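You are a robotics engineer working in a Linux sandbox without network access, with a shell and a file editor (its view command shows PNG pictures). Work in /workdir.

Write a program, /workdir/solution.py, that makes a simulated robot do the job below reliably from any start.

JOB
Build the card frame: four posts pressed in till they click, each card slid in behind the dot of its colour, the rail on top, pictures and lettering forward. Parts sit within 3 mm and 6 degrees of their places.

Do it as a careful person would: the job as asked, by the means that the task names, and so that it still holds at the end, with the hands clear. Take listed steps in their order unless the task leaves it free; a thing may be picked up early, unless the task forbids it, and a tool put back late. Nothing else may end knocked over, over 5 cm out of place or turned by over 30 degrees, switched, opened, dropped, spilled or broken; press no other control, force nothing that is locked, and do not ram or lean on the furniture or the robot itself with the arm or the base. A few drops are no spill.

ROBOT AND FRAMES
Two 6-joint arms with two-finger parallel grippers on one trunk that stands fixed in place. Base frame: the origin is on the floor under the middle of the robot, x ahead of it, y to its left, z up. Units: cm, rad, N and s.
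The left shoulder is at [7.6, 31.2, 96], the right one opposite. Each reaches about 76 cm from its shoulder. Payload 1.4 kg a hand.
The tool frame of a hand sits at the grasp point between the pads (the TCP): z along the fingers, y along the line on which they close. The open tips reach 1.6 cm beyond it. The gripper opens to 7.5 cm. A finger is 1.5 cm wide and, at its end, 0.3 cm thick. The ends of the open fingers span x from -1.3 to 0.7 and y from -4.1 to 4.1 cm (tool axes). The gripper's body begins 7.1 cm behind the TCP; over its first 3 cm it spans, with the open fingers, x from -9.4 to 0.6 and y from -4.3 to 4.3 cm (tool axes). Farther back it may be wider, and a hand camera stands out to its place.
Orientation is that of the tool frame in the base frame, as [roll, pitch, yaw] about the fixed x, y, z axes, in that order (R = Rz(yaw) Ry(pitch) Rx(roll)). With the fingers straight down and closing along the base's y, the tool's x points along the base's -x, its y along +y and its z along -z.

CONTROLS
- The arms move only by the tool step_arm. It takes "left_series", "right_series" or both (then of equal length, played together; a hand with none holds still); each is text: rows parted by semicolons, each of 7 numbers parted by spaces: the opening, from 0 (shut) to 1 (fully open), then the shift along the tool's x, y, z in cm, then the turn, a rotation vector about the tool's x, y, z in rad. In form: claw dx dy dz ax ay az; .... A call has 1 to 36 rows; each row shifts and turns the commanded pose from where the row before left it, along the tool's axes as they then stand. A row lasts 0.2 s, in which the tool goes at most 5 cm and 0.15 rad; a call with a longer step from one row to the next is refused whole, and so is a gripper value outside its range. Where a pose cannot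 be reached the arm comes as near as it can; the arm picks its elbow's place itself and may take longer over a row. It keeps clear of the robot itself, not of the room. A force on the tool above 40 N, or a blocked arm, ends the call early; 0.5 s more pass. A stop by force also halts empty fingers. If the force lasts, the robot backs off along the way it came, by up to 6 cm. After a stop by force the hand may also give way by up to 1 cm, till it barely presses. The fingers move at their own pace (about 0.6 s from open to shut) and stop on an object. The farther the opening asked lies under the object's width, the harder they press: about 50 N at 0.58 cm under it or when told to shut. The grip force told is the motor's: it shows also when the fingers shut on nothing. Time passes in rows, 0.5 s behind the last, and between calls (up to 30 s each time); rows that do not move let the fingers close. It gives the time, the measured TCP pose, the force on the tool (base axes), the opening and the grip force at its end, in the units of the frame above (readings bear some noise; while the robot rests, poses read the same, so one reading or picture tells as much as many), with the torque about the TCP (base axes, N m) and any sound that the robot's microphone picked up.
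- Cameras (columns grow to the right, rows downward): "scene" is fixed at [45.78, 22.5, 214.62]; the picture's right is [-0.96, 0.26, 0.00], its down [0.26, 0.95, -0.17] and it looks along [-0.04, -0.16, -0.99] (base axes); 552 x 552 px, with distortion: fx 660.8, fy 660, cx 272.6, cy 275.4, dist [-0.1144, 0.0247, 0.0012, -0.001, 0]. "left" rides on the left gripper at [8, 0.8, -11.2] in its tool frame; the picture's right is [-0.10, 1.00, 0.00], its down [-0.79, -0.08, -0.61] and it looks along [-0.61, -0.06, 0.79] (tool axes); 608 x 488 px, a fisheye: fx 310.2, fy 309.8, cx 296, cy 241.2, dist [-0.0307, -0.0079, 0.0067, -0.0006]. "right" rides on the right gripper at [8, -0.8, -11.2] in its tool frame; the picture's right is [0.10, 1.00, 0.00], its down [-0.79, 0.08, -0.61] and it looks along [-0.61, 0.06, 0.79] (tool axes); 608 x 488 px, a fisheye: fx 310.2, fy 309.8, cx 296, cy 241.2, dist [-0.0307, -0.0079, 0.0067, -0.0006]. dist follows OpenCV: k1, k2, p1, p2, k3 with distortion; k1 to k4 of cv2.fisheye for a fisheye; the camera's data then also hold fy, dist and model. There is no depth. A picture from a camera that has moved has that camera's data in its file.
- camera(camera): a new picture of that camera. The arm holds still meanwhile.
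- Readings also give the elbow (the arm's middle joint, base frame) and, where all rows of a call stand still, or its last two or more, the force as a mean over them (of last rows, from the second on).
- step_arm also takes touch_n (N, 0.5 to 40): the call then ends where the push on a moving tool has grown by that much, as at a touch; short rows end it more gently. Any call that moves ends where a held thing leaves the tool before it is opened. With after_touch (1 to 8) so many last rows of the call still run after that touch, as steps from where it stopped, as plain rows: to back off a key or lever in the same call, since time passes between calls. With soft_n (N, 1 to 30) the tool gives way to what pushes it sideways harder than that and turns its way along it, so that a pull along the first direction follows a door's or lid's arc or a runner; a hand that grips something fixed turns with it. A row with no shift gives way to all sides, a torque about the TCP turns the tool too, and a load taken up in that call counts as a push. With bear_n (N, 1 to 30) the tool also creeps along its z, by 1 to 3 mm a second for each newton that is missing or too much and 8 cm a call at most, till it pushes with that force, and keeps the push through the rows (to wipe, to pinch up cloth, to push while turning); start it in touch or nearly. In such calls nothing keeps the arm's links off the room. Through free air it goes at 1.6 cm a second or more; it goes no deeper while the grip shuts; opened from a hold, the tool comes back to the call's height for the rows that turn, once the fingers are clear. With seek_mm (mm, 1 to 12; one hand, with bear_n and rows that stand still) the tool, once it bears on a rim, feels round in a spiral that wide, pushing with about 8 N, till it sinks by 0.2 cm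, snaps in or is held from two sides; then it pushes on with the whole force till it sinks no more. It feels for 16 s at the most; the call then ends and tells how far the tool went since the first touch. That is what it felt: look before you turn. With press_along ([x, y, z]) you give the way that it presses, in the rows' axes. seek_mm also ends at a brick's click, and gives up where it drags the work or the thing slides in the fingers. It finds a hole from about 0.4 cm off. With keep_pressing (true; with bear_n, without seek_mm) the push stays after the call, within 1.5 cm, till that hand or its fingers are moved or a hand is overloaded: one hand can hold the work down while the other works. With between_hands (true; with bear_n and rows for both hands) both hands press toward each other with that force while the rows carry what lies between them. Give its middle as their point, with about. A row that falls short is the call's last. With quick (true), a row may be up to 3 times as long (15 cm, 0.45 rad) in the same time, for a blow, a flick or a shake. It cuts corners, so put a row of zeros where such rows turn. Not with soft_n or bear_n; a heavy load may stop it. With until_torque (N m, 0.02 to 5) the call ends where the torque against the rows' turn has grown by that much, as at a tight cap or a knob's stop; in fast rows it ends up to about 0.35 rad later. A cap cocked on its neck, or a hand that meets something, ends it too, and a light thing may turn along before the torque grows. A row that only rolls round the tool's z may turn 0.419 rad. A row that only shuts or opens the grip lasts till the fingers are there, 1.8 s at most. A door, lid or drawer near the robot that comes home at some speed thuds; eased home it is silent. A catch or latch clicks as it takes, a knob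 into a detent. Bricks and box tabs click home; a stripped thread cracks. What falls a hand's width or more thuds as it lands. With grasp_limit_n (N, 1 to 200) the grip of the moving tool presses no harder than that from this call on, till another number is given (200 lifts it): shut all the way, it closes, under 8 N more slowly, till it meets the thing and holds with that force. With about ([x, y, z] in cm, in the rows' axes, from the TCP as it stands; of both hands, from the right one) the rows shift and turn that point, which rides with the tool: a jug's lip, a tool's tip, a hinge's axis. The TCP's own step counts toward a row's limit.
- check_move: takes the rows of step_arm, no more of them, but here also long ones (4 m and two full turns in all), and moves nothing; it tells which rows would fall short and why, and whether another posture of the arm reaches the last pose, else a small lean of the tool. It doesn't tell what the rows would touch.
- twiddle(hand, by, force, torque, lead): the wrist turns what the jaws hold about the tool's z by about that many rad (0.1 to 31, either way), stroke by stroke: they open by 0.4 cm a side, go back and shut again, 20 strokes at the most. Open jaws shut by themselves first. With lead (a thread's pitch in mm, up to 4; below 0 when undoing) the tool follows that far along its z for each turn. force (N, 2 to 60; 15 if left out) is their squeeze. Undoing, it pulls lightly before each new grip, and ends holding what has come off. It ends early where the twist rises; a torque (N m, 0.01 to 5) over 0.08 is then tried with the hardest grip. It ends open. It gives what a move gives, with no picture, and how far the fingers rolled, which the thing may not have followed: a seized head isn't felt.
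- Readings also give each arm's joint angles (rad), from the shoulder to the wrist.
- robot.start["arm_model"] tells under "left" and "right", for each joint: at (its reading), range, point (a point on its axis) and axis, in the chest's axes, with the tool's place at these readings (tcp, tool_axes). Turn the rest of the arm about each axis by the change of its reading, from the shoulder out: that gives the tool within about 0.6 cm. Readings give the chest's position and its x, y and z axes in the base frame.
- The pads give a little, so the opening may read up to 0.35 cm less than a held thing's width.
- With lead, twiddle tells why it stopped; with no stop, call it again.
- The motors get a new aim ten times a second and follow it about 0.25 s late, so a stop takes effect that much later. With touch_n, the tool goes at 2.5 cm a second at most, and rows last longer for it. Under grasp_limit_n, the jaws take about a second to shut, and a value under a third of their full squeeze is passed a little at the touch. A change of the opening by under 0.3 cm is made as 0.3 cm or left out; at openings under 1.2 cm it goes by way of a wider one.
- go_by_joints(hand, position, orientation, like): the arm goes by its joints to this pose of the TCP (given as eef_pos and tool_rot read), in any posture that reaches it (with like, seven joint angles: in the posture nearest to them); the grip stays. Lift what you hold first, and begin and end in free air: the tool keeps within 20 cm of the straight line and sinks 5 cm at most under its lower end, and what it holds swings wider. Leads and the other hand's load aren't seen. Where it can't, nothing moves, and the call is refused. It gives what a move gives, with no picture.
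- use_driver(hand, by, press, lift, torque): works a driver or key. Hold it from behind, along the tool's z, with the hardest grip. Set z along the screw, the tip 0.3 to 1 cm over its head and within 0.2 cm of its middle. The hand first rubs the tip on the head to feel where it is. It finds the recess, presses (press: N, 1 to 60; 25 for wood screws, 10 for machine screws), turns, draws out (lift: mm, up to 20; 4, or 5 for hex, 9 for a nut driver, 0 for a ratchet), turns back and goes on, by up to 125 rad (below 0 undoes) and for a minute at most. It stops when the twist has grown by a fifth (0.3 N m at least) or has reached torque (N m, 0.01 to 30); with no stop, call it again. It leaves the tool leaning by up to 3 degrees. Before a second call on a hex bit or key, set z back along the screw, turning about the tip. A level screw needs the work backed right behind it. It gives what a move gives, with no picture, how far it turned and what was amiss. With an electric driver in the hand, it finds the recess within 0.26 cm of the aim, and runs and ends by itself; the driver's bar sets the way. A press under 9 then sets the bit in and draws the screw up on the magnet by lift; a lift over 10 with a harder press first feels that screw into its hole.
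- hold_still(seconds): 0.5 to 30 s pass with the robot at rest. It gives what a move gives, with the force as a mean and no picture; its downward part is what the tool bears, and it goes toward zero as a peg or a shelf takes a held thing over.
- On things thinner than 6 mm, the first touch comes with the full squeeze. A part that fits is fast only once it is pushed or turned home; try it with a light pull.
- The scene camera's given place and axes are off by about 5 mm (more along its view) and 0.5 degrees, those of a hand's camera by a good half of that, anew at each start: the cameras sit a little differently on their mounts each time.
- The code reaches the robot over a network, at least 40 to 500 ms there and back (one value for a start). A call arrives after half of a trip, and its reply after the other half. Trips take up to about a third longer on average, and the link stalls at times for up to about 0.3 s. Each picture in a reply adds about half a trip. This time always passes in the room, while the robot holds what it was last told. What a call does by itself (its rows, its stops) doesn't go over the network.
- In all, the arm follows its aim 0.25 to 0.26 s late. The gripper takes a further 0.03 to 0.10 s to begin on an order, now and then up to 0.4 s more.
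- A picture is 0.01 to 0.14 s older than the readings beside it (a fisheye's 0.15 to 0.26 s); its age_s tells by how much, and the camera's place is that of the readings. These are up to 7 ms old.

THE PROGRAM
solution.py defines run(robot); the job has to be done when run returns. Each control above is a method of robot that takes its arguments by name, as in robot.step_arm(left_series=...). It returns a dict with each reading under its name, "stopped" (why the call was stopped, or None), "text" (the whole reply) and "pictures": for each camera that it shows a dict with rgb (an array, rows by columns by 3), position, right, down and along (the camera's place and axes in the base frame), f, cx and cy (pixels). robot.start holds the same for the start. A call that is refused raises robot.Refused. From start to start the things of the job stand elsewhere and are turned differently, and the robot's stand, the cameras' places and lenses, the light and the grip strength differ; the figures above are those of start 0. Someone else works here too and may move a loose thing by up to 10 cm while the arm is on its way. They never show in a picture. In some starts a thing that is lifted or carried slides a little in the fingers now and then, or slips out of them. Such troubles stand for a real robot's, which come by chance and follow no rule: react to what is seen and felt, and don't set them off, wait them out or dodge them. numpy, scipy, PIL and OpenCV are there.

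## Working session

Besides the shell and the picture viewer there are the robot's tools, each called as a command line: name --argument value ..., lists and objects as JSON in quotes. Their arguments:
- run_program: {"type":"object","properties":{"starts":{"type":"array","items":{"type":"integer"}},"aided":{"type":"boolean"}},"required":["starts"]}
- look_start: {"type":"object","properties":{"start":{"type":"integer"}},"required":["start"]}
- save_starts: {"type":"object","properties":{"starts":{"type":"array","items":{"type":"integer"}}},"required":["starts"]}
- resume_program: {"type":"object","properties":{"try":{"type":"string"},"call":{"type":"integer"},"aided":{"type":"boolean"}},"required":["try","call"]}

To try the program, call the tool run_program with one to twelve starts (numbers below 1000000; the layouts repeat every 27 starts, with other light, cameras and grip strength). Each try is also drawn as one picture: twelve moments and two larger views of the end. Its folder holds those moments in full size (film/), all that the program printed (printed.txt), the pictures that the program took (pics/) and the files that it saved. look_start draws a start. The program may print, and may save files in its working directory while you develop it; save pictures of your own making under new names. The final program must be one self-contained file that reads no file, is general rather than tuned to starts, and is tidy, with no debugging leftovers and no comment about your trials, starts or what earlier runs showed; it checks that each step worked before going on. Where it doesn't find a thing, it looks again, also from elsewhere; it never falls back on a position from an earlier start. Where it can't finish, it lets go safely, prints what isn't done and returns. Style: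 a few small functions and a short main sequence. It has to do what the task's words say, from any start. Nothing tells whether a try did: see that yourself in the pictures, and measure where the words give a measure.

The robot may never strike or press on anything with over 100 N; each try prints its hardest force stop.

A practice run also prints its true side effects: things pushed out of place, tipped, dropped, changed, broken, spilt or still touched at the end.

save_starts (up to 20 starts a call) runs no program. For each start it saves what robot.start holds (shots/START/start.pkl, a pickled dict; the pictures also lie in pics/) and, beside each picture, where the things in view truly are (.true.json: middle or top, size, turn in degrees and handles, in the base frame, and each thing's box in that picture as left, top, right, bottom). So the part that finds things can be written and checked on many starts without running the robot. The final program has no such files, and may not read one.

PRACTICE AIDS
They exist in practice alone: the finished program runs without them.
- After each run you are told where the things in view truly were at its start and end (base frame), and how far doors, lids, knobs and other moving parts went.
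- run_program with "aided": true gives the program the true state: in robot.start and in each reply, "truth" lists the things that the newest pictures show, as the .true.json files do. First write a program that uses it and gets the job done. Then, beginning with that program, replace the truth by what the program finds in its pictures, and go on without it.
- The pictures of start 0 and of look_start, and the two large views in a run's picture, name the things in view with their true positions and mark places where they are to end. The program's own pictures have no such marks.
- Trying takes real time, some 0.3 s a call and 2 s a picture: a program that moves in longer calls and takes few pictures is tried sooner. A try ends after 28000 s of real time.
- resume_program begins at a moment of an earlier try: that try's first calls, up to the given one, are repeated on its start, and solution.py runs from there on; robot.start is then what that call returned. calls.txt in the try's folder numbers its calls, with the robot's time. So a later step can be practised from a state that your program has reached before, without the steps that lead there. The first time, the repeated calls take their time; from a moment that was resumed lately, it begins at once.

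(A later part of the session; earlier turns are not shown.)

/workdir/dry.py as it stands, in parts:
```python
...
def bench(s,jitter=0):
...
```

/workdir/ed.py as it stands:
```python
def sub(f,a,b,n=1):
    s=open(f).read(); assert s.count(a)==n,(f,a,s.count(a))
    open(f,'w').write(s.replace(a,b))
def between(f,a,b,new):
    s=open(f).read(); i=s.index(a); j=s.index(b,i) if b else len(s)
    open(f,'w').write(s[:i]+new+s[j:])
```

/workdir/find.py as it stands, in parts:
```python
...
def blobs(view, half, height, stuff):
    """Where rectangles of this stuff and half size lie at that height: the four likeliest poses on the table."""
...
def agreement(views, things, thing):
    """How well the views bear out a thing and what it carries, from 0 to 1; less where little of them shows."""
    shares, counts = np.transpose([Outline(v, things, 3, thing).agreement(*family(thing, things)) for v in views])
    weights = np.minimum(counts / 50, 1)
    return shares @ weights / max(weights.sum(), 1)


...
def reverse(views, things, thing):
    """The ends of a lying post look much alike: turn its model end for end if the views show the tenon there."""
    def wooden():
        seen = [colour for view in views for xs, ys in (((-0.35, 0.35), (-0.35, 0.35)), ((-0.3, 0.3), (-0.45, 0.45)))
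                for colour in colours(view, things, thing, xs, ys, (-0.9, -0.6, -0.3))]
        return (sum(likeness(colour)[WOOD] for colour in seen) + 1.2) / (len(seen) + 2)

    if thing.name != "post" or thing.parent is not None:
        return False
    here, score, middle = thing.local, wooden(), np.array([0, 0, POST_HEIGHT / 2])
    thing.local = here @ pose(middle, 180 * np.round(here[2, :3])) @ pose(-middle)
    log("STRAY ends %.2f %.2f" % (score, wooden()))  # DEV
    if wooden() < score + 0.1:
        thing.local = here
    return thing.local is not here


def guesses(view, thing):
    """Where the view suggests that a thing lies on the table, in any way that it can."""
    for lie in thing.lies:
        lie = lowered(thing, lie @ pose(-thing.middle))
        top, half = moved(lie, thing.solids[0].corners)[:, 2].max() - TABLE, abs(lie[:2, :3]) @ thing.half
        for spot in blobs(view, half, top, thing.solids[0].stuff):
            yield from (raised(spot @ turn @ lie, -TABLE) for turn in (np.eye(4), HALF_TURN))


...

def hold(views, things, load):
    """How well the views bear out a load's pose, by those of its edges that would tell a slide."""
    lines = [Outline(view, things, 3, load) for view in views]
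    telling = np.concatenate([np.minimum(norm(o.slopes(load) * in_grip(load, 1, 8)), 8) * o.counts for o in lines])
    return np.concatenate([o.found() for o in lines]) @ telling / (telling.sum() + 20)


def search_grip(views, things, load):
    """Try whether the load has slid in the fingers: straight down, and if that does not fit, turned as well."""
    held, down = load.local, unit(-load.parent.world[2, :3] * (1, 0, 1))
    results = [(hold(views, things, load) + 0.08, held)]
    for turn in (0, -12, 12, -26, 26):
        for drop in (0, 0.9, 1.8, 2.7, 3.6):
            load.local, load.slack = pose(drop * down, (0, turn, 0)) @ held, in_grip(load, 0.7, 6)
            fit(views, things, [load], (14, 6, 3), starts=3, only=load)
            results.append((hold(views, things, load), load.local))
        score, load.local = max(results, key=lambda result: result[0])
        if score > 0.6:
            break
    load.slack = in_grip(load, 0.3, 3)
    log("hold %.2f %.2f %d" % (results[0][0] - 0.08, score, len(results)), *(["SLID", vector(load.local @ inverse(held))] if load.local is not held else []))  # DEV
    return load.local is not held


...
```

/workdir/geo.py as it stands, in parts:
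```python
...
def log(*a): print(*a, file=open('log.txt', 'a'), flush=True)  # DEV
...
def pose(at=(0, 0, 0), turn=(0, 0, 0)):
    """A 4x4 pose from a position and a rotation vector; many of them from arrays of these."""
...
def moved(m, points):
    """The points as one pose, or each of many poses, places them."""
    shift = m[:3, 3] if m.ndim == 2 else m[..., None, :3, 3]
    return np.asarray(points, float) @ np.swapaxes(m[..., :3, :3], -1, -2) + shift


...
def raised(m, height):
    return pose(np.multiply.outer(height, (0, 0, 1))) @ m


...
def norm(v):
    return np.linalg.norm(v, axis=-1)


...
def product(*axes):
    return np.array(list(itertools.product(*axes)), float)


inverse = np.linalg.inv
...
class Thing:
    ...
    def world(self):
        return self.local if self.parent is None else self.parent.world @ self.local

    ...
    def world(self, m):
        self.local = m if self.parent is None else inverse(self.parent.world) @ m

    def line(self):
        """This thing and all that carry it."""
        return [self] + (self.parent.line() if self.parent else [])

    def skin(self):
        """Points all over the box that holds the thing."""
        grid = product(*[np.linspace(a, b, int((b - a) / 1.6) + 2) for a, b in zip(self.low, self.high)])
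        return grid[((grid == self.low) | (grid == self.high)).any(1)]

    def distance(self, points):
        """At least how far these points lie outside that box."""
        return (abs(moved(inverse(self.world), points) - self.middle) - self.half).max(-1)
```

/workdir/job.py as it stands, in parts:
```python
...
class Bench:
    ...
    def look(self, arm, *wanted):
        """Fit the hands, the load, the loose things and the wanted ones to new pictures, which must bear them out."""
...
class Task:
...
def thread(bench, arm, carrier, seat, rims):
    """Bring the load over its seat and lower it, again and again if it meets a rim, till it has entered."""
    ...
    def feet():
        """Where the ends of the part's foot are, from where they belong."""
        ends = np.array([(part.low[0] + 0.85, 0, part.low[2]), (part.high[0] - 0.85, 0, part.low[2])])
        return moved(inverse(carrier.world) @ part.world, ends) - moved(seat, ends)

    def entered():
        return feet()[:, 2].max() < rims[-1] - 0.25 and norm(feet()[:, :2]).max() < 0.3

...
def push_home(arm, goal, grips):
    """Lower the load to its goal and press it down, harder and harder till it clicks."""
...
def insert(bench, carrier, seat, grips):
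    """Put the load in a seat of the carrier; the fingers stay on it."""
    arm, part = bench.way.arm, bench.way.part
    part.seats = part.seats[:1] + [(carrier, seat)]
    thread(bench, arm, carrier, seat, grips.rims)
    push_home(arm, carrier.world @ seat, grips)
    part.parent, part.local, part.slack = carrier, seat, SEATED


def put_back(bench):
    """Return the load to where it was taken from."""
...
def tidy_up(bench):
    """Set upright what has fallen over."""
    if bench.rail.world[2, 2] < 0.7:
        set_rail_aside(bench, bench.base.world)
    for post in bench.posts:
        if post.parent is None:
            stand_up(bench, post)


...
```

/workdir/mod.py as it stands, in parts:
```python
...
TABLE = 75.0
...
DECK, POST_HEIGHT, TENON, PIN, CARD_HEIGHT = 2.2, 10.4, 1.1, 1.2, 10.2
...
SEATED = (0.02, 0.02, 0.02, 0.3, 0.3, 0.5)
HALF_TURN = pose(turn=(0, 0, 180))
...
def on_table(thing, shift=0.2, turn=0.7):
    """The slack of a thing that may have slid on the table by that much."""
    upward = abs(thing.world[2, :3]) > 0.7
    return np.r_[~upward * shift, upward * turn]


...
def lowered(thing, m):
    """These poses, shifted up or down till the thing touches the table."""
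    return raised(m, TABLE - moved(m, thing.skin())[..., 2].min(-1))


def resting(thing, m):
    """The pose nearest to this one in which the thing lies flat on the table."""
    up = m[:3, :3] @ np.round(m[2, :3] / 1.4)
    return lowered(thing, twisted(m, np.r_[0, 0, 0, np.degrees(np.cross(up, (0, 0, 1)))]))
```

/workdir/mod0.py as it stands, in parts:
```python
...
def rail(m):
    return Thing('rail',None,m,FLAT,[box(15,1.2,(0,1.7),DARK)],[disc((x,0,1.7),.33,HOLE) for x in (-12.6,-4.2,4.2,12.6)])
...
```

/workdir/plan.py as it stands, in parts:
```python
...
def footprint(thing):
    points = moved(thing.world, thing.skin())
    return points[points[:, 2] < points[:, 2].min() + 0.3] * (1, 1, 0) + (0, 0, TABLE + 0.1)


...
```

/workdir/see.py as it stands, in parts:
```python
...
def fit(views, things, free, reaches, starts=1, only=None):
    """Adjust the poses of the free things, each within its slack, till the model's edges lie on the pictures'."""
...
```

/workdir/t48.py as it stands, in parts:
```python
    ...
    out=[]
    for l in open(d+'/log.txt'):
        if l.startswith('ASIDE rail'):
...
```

View /workdir/v/b.png

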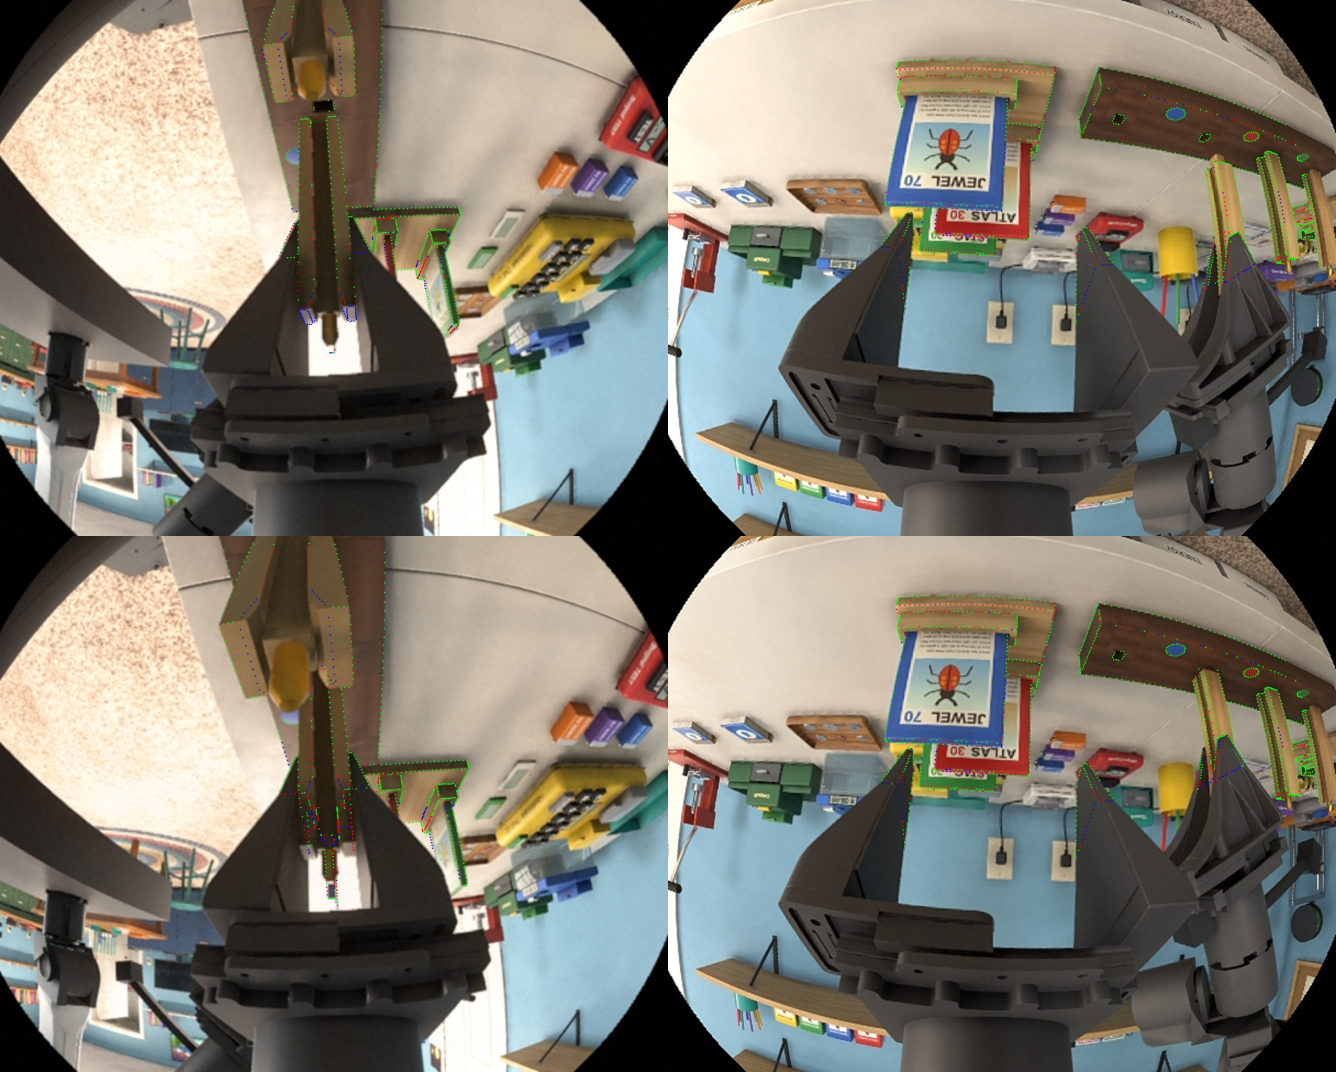

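View /workdir/v/a.png

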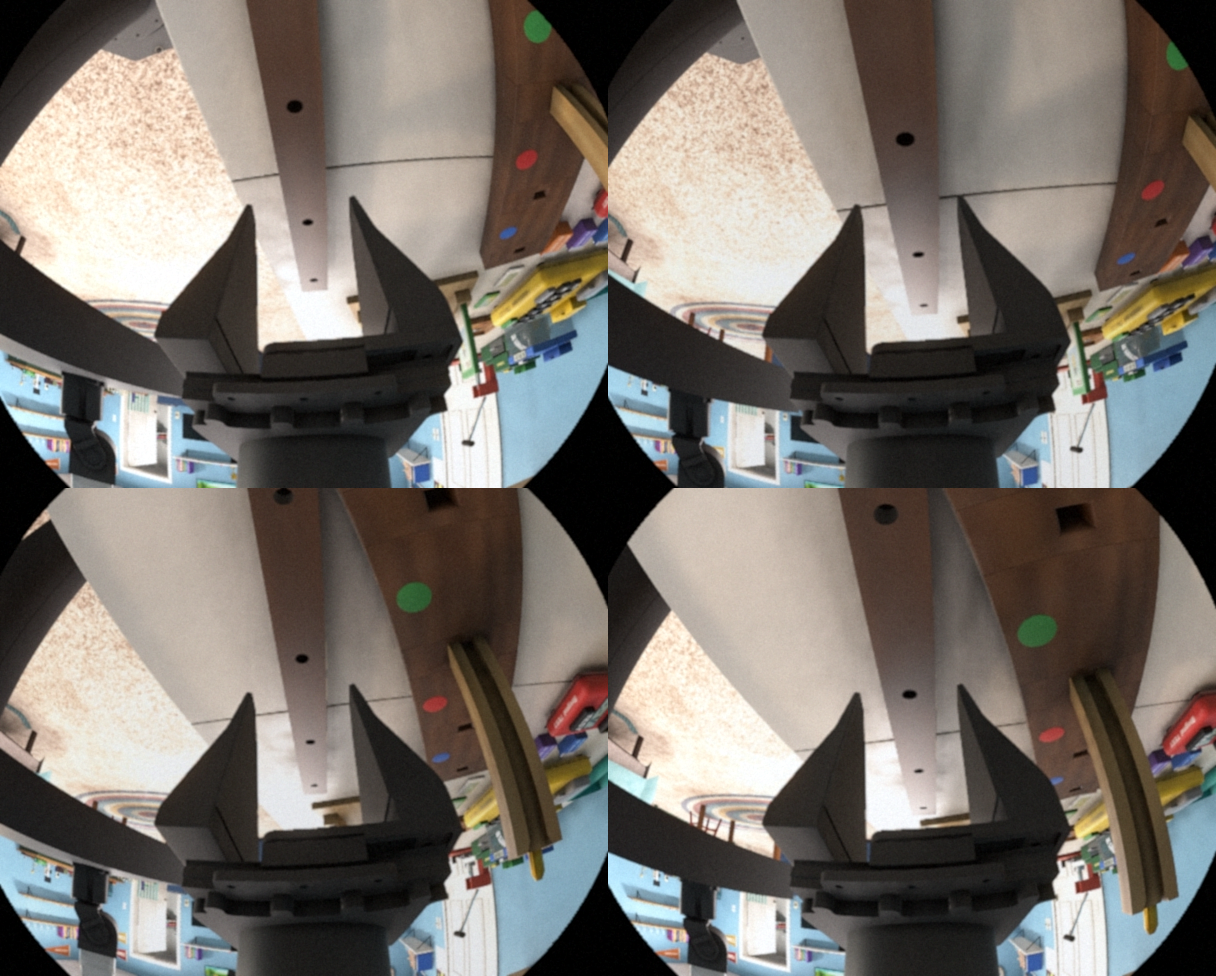

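```bash
cd /workdir && for d in runs/02[34]_* runs/03[0-8]_*; do grep -H -A3 "^hold.*SLID" $d/log.txt | awk '/hold/{h=$0; next} /look/{l=l " " $(NF-11) $(NF-10); next} /seen|in hand|down/{print h " | " $0; h=""} END{if(h)print h}' | sed 's/runs\///; s/\/log.txt//g; s/  */ /g' | cut -c1-190; done; echo; cat runs/03[038]_*/log.txt | grep "^hold" | grep -v SLID | awk '{printf "%s>%s ", $2, $3}' | tr ' ' '\n' | sort | uniq -c | awk '{printf "%s×%s ", $2, $1}'
```

```text
023_start3:hold 0.64 0.68 6 SLID [-0.15 -0.01 0.01 0.05 -0.49 0.13] | runs/023_start3-seen [ 0.33 0.1 11.51 0.32 0.1 11.65] [ -0.1 -0.01 7.91 -0.07 165.26 -0.01]
023_start5:hold 0.52 0.91 6 SLID [ 1.3 0. 1.79 -0.02 0.31 -0.05] | runs/023_start5-in hand [ -0.01 -1.59 10.31 -106.28 106.47 34.83]
024_start14:hold 0.73 0.77 6 SLID [ 0.9 0.01 1.93 0.01 0.06 -0.07] | runs/024_start14-seen [-0.03 -0.05 -1.78 -0.03 -0.05 -1.78] [ -0.21 0.01 10.09 0.24 155.1 -0.25]
024_start14:hold 0.49 0.55 26 SLID [-0.54 0. -1.16 0.02 0. -0.02] | runs/024_start14-in hand [ -0.16 -0.01 8.72 0.28 155.29 -0.11]
024_start26:hold 0.76 0.80 6 SLID [ 0.03 -0.01 0.03 0.11 0.61 0.15] | runs/024_start26-seen [ 0.19 0.17 10.46 0.19 0.12 10.44] [ 0.35 0.01 9.01 178.4 0.38 -21.67]
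024_start26:hold 0.63 0.67 6 SLID [ 0.01 0. 0.08 -0.03 -2.08 0.06] | runs/024_start26-seen [ 0.52 0.13 11.42 0.52 0.12 11.72] [ 0.4 0.04 7.96 0.02 171.11 0.29]
024_start26:hold 0.70 0.74 6 SLID [-0.33 0.01 0.25 0.02 -0.59 0.05] | runs/024_start26-seen [ 0.48 0.28 11.56 0.48 0.25 11.65] [ 0.07 0.03 8.12 0.03 171.14 0.44]
024_start26:hold 0.69 0.72 6 SLID [-0.23 0. 0.21 -0.01 -1.54 0.11] | runs/024_start26-seen [ 0.55 0.02 11.52 0.55 0. 11.62] [ 0.07 0.04 8.11 -0.16 171. 0.35]
024_start26:hold 0.69 0.73 6 SLID [-0.08 0.01 0.19 -0.02 -2.05 0.07] | runs/024_start26-seen [ 0.43 -0.01 11.27 0.43 -0.01 11.54] [ 0.27 0.02 8.89 0.22 172.71 0.54]
024_start9:hold 0.69 0.76 6 SLID [ 0.2 -0. 0.34 -0.01 0.09 -0. ] | runs/024_start9-seen [-0.04 -0.03 0.28 -0.04 -0.03 0.28] [ -0.08 -0. 8.27 173.63 -0.3 -46.82]
030_start15:hold 0.74 0.82 6 SLID [ 0.27 -0.01 1.04 -0.09 -0.01 0.03] | runs/030_start15-seen [ 0.08 0.03 -0.42 0.08 0.03 -0.42] [ -0.33 0.03 8.75 0.34 164.98 -0.11]
030_start21:hold 0.44 0.62 6 SLID [ 0.3 -0.02 0.01 -0.12 -0.57 -0.02]
030_start22:hold 0.68 0.78 6 SLID [ 0.3 0.01 0.71 0.06 -0.46 -0.02] | runs/030_start22-seen [ 0.06 -0.05 -0.2 0.06 -0.05 -0.2 ] [ -0.01 -0.02 8.76 177.18 0.05 -31.45]
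031_start20:hold 0.65 0.88 6 SLID [ 0.24 0.01 0.52 -0.02 0.26 -0.04] | runs/031_start20-in hand [ 0.02 -0.09 8.51 -112.91 112.98 25.59]
033_start2:hold 0.57 0.92 6 SLID [ 0.98 0. 2.62 -0.03 -0.01 0.12] | runs/033_start2-in hand [ 0.01 0.16 10.96 115.71 116.42 -21.18]
033_start5:hold 0.69 0.77 6 SLID [ 0.25 -0.01 0.94 -0.09 0.16 0.05] | runs/033_start5-seen [-0.02 -0. -0.54 -0.02 -0. -0.54] [ -0.3 0.03 8.86 0.14 164.69 -0.56]
033_start5:hold 0.69 0.79 6 SLID [ 0.24 -0. 0.51 -0.05 -0. 0.05] | runs/033_start5-seen [ 0.02 0.01 -0.05 0.02 0.01 -0.05] [ 0.13 0.03 8.28 -0.07 155.08 -0.47]
038_start41:hold 0.69 0.81 6 SLID [ 0.89 -0.01 1.85 0.03 -0.52 -0.1 ] | runs/038_start41-seen [ 0.04 -0.06 -1.74 0.04 -0.06 -1.74] [ -0. -0.02 9.78 0.41 155.62 0.55]
038_start80:hold 0.32 0.94 6 SLID [-0.62 0.01 0.62 -0.14 6.01 -0.33]

0.53>0.61×1 0.57>0.65×1 0.58>0.66×5 0.60>0.68×3 0.61>0.69×1 0.63>0.71×2 0.64>0.72×4 0.67>0.75×3 0.68>0.76×11 0.69>0.77×11 0.70>0.78×12 0.71>0.79×8 0.72>0.80×12 0.73>0.81×13 0.74>0.82×20 0.75>0.83×23 0.76>0.84×15 0.77>0.85×26 0.78>0.86×34 0.79>0.87×30 0.80>0.88×16 
```

```bash
cd /workdir && mkdir -p old7 && cp geo.py mod.py see.py find.py kin.py arm.py plan.py job.py hook.py old7/ && cat > e6.py <<'E'
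from ed import *
sub('geo.py','''        return (abs(moved(inverse(self.world), points) - self.middle) - self.half).max(-1)
''','''        return (abs(moved(inverse(self.world), points) - self.middle) - self.half).max(-1)

    def depth(self, points):
        """How deep these points lie in the thing's solids."""
        local = moved(inverse(self.world), points)
        return -np.min([(local @ s.planes[:, :3].T + s.planes[:, 3]).max(-1) for s in self.solids], 0)
''')
sub('mod.py','''    """The slack of a thing that may have slid on the table by that much."""
    upward = abs(thing.world[2, :3]) > 0.7
    return np.r_[~upward * shift, upward * turn]
''','''    """The slack of a thing that may have slid on the table by that much."""
    upward = abs(thing.world[2, :3]) > 0.7
    return np.r_[~upward * shift, upward * turn] if lies_flat(thing) else np.repeat((shift, 2 * turn), 3)
''')
open('mod.py','a').write('''

def lies_flat(thing):
    return moved(thing.world - resting(thing, thing.world), thing.middle)[2] < 0.25


def overlap(thing, m, others):
    """How deep the thing would reach into the table or the others, in each of these poses."""
    body = thing.skin()[thing.depth(moved(thing.world, thing.skin())) > -0.05]
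    points = moved(m, body)
    return np.max([TABLE - points[..., 2]] + [t.depth(points) for t in others], 0).max(-1)


def propped(thing, m, others):
    """A level pose, lifted and pitched as little as it takes for the thing to lie on the others under it."""
    middle, across = moved(m, thing.middle), np.cross(m[:3, thing.half.argmax()], (0, 0, 1))
    lifts, pitches = product(np.arange(0, 3, 0.2), np.arange(-4, 4.1, 0.4) * 19 / thing.half.max()).T
    poses = raised(pose(middle, np.outer(pitches, across)) @ pose(-middle) @ m, lifts)
    return poses[np.argmin(lifts + 0.001 * abs(pitches) + 9 * (overlap(thing, poses, others) > 0.1))]
''')
between('find.py','def guesses(view, thing):','def hold(views','''def guesses(view, thing, others):
    """Where the view suggests that a thing lies, in any way that it can: on the table or, if fallen, on others."""
    for lie, lift in itertools.product(thing.lies, (0, DECK) if thing.name in ("post", "rail") else (0,)):
        lie = lowered(thing, lie @ pose(-thing.middle))
        top, half = moved(lie, thing.solids[0].corners)[:, 2].max() - TABLE, abs(lie[:2, :3]) @ thing.half
        for spot in blobs(view, half, top + lift, thing.solids[0].stuff):
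            for level in raised(spot @ [np.eye(4), HALF_TURN] @ lie, -TABLE):
                if not lift:
                    yield level
                elif overlap(thing, level, others) > 0.3:
                    yield propped(thing, level, others)


def find(views, thing, things):
    """Search the views for a thing, in its seats and on the table; if it is there, put its model there."""
    results, heading = [(0.68, thing.parent, thing.local)], thing.world[:3, 0]
    others = [t for t in things if thing not in t.line()]
    for parent, local in thing.seats + [(None, m) for view in views for m in guesses(view, thing, others)]:
        thing.parent, thing.local = parent, local
        thing.slack = (0.1, 0.1, 0.6, 2, 2, 1) if parent else on_table(thing, 0.5, 2)
        fit(views, things, [thing], (6, 3), starts=4, only=thing)
        if parent:
            results.append((agreement(views, things, thing) + 0.15, parent, thing.local))
        elif all(t.distance(moved(thing.world, thing.middle)) > 0 for t in others):
            doubt = 0.15 * (overlap(thing, thing.world, others) > 0.4) + 0.05 * (not lies_flat(thing))
            results.append((agreement(views, things, thing) - doubt, None, thing.local))
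    log("find", thing.name, np.sort([r[0] for r in results])[:-7:-1])  # DEV
    best = int(np.argmax([result[0] for result in results]))
    _, thing.parent, thing.local = results[best]
    if thing.name == "rail" and thing.world[:3, 0] @ heading < 0:      # its ends look alike, and do not swap in a fall
        thing.local = thing.local @ HALF_TURN
    reverse(views, things, thing)
    thing.slack = SEATED if thing.parent else on_table(thing)
    return best > 0


''')
sub('find.py','results = [(hold(views, things, load) + 0.08, held)]','results = [(hold(views, things, load) + 0.15, held)]')
sub('find.py','results[0][0] - 0.08','results[0][0] - 0.15')
sub('find.py','''    log("STRAY ends %.2f %.2f"''','''    log("ends %.2f %.2f"''')
sub('plan.py','''    points = moved(thing.world, thing.skin())
    return points[''','''    points = moved(resting(thing, thing.world), thing.skin())
    return points[''')
sub('job.py','''        return feet()[:, 2].max() < rims[-1] - 0.25 and norm(feet()[:, :2]).max() < 0.3''','''        return -0.4 < feet()[:, 2].max() < rims[-1] - 0.25 and norm(feet()[:, :2]).max() < 0.3''')
sub('job.py','''    push_home(arm, carrier.world @ seat, grips)
''','''    push_home(arm, carrier.world @ seat, grips)
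    if grips.clicks and not arm.clicked:      # before it is let go, see that it stands in the socket at least
        bench.look(arm)
        thread(bench, arm, carrier, seat, grips.rims)
''')
sub('job.py','if bench.rail.world[2, 2] < 0.7:','if bench.rail.parent is None and not (bench.rail.world[2, 2] > 0.7 and lies_flat(bench.rail)):')
E
python3 e6.py && cat ed.py && sed -n '/^def guesses/,/^def hold/p' find.py | tail -8; grep -n "look.*None\|KEEP" runs/038_start41/log.txt | tail -32 | head -14; grep TRUTH runs/038_start41/log.txt | tail -1 | grep -o "('post[^)]*)"
```

```text
def sub(f,a,b,n=1):
    s=open(f).read(); assert s.count(a)==n,(f,a,s.count(a))
    open(f,'w').write(s.replace(a,b))
def between(f,a,b,new):
    s=open(f).read(); i=s.index(a); j=s.index(b,i) if b else len(s)
    open(f,'w').write(s[:i]+new+s[j:])
    if thing.name == "rail" and thing.world[:3, 0] @ heading < 0:      # its ends look alike, and do not swap in a fall
        thing.local = thing.local @ HALF_TURN
    reverse(views, things, thing)
    thing.slack = SEATED if thing.parent else on_table(thing)
    return best > 0


def hold(views, things, load):
202:look 69 None t0 0.87 1570
204:look 71 None t0 0.84 1324
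208:look 73 None t0 0.85 1354
212:look 75 None t0 0.88 945
217:look 77 None t0 0.87 641
222:look 79 None t0 0.88 606
227:look 81 None t0 0.88 985
229:KEEP state_454.pkl
231:look 82 None t0 0.87 1571
233:look 84 None t0 0.85 1325
237:look 86 None t0 0.86 1350
241:look 88 None t0 0.88 932
245:look 90 None t0 0.86 639
250:look 92 None t0 0.88 617
('post', 43.7, 33.5, 82.4, -109.0, 0)
('post', 40.0, 9.9, 82.5, -86.0, 0)
('post', 42.2, -13.4, 78.0, 30.0, 90)
('post', 40.5, 1.5, 82.5, -86.0, 0)
```

```bash
cd /workdir && python3 build.py && wc -l solution.py *.py | tail -40 && python3 -c "import solution; print('ok')" && cat build.py head.txt dr.sh
```

```text
    13 t2.py
    41 t20.py
    10 t21.py
     9 t22.py
    10 t23.py
    41 t24.py
     8 t25.py
    11 t26.py
    10 t27.py
    11 t28.py
    26 t29.py
    20 t3.py
    23 t30.py
     8 t31.py
    10 t32.py
    13 t33.py
     9 t34.py
    22 t35.py
     9 t36.py
    20 t37.py
    17 t38.py
     8 t39.py
    14 t4.py
    13 t40.py
    20 t41.py
    17 t42.py
    16 t43.py
    30 t44.py
    34 t45.py
    16 t46.py
    20 t47.py
    14 t48.py
    28 t5.py
    17 t6.py
    10 t7.py
    16 t8.py
    16 t9.py
    17 tab.py
     7 up.py
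  9799 total
ok
import re,sys
dev='final' not in sys.argv
out=open('head.txt').read()
for n in ('geo','mod','see','find','kin','arm','plan','job'):
    s=open(n+'.py').read()
    s=re.sub(r'^from (geo|mod|see|find|kin|arm|plan) import \*\n','',s,flags=re.M)
    if not dev: s=''.join(l for l in s.splitlines(True) if not l.rstrip().endswith('# DEV'))
    out+=s.strip('\n')+'\n\n\n'
if dev: out+=open('hook.py').read().replace('RESUME = None','RESUME = %r'%next(('/workdir/'+a for a in sys.argv if a.endswith('.pkl')),None))
open('solution.py','w').write(out.rstrip('\n')+'\n')
"""Build the card frame."""
(python3 dry.py $1 0 1 2 3 4 5 6 7 8 9 10 11 12 13 > v/d1.txt 2>&1 & python3 dry.py $1 14 15 16 17 18 19 20 21 22 23 24 25 26 > v/d2.txt 2>&1; wait; cat v/d1.txt v/d2.txt)
```

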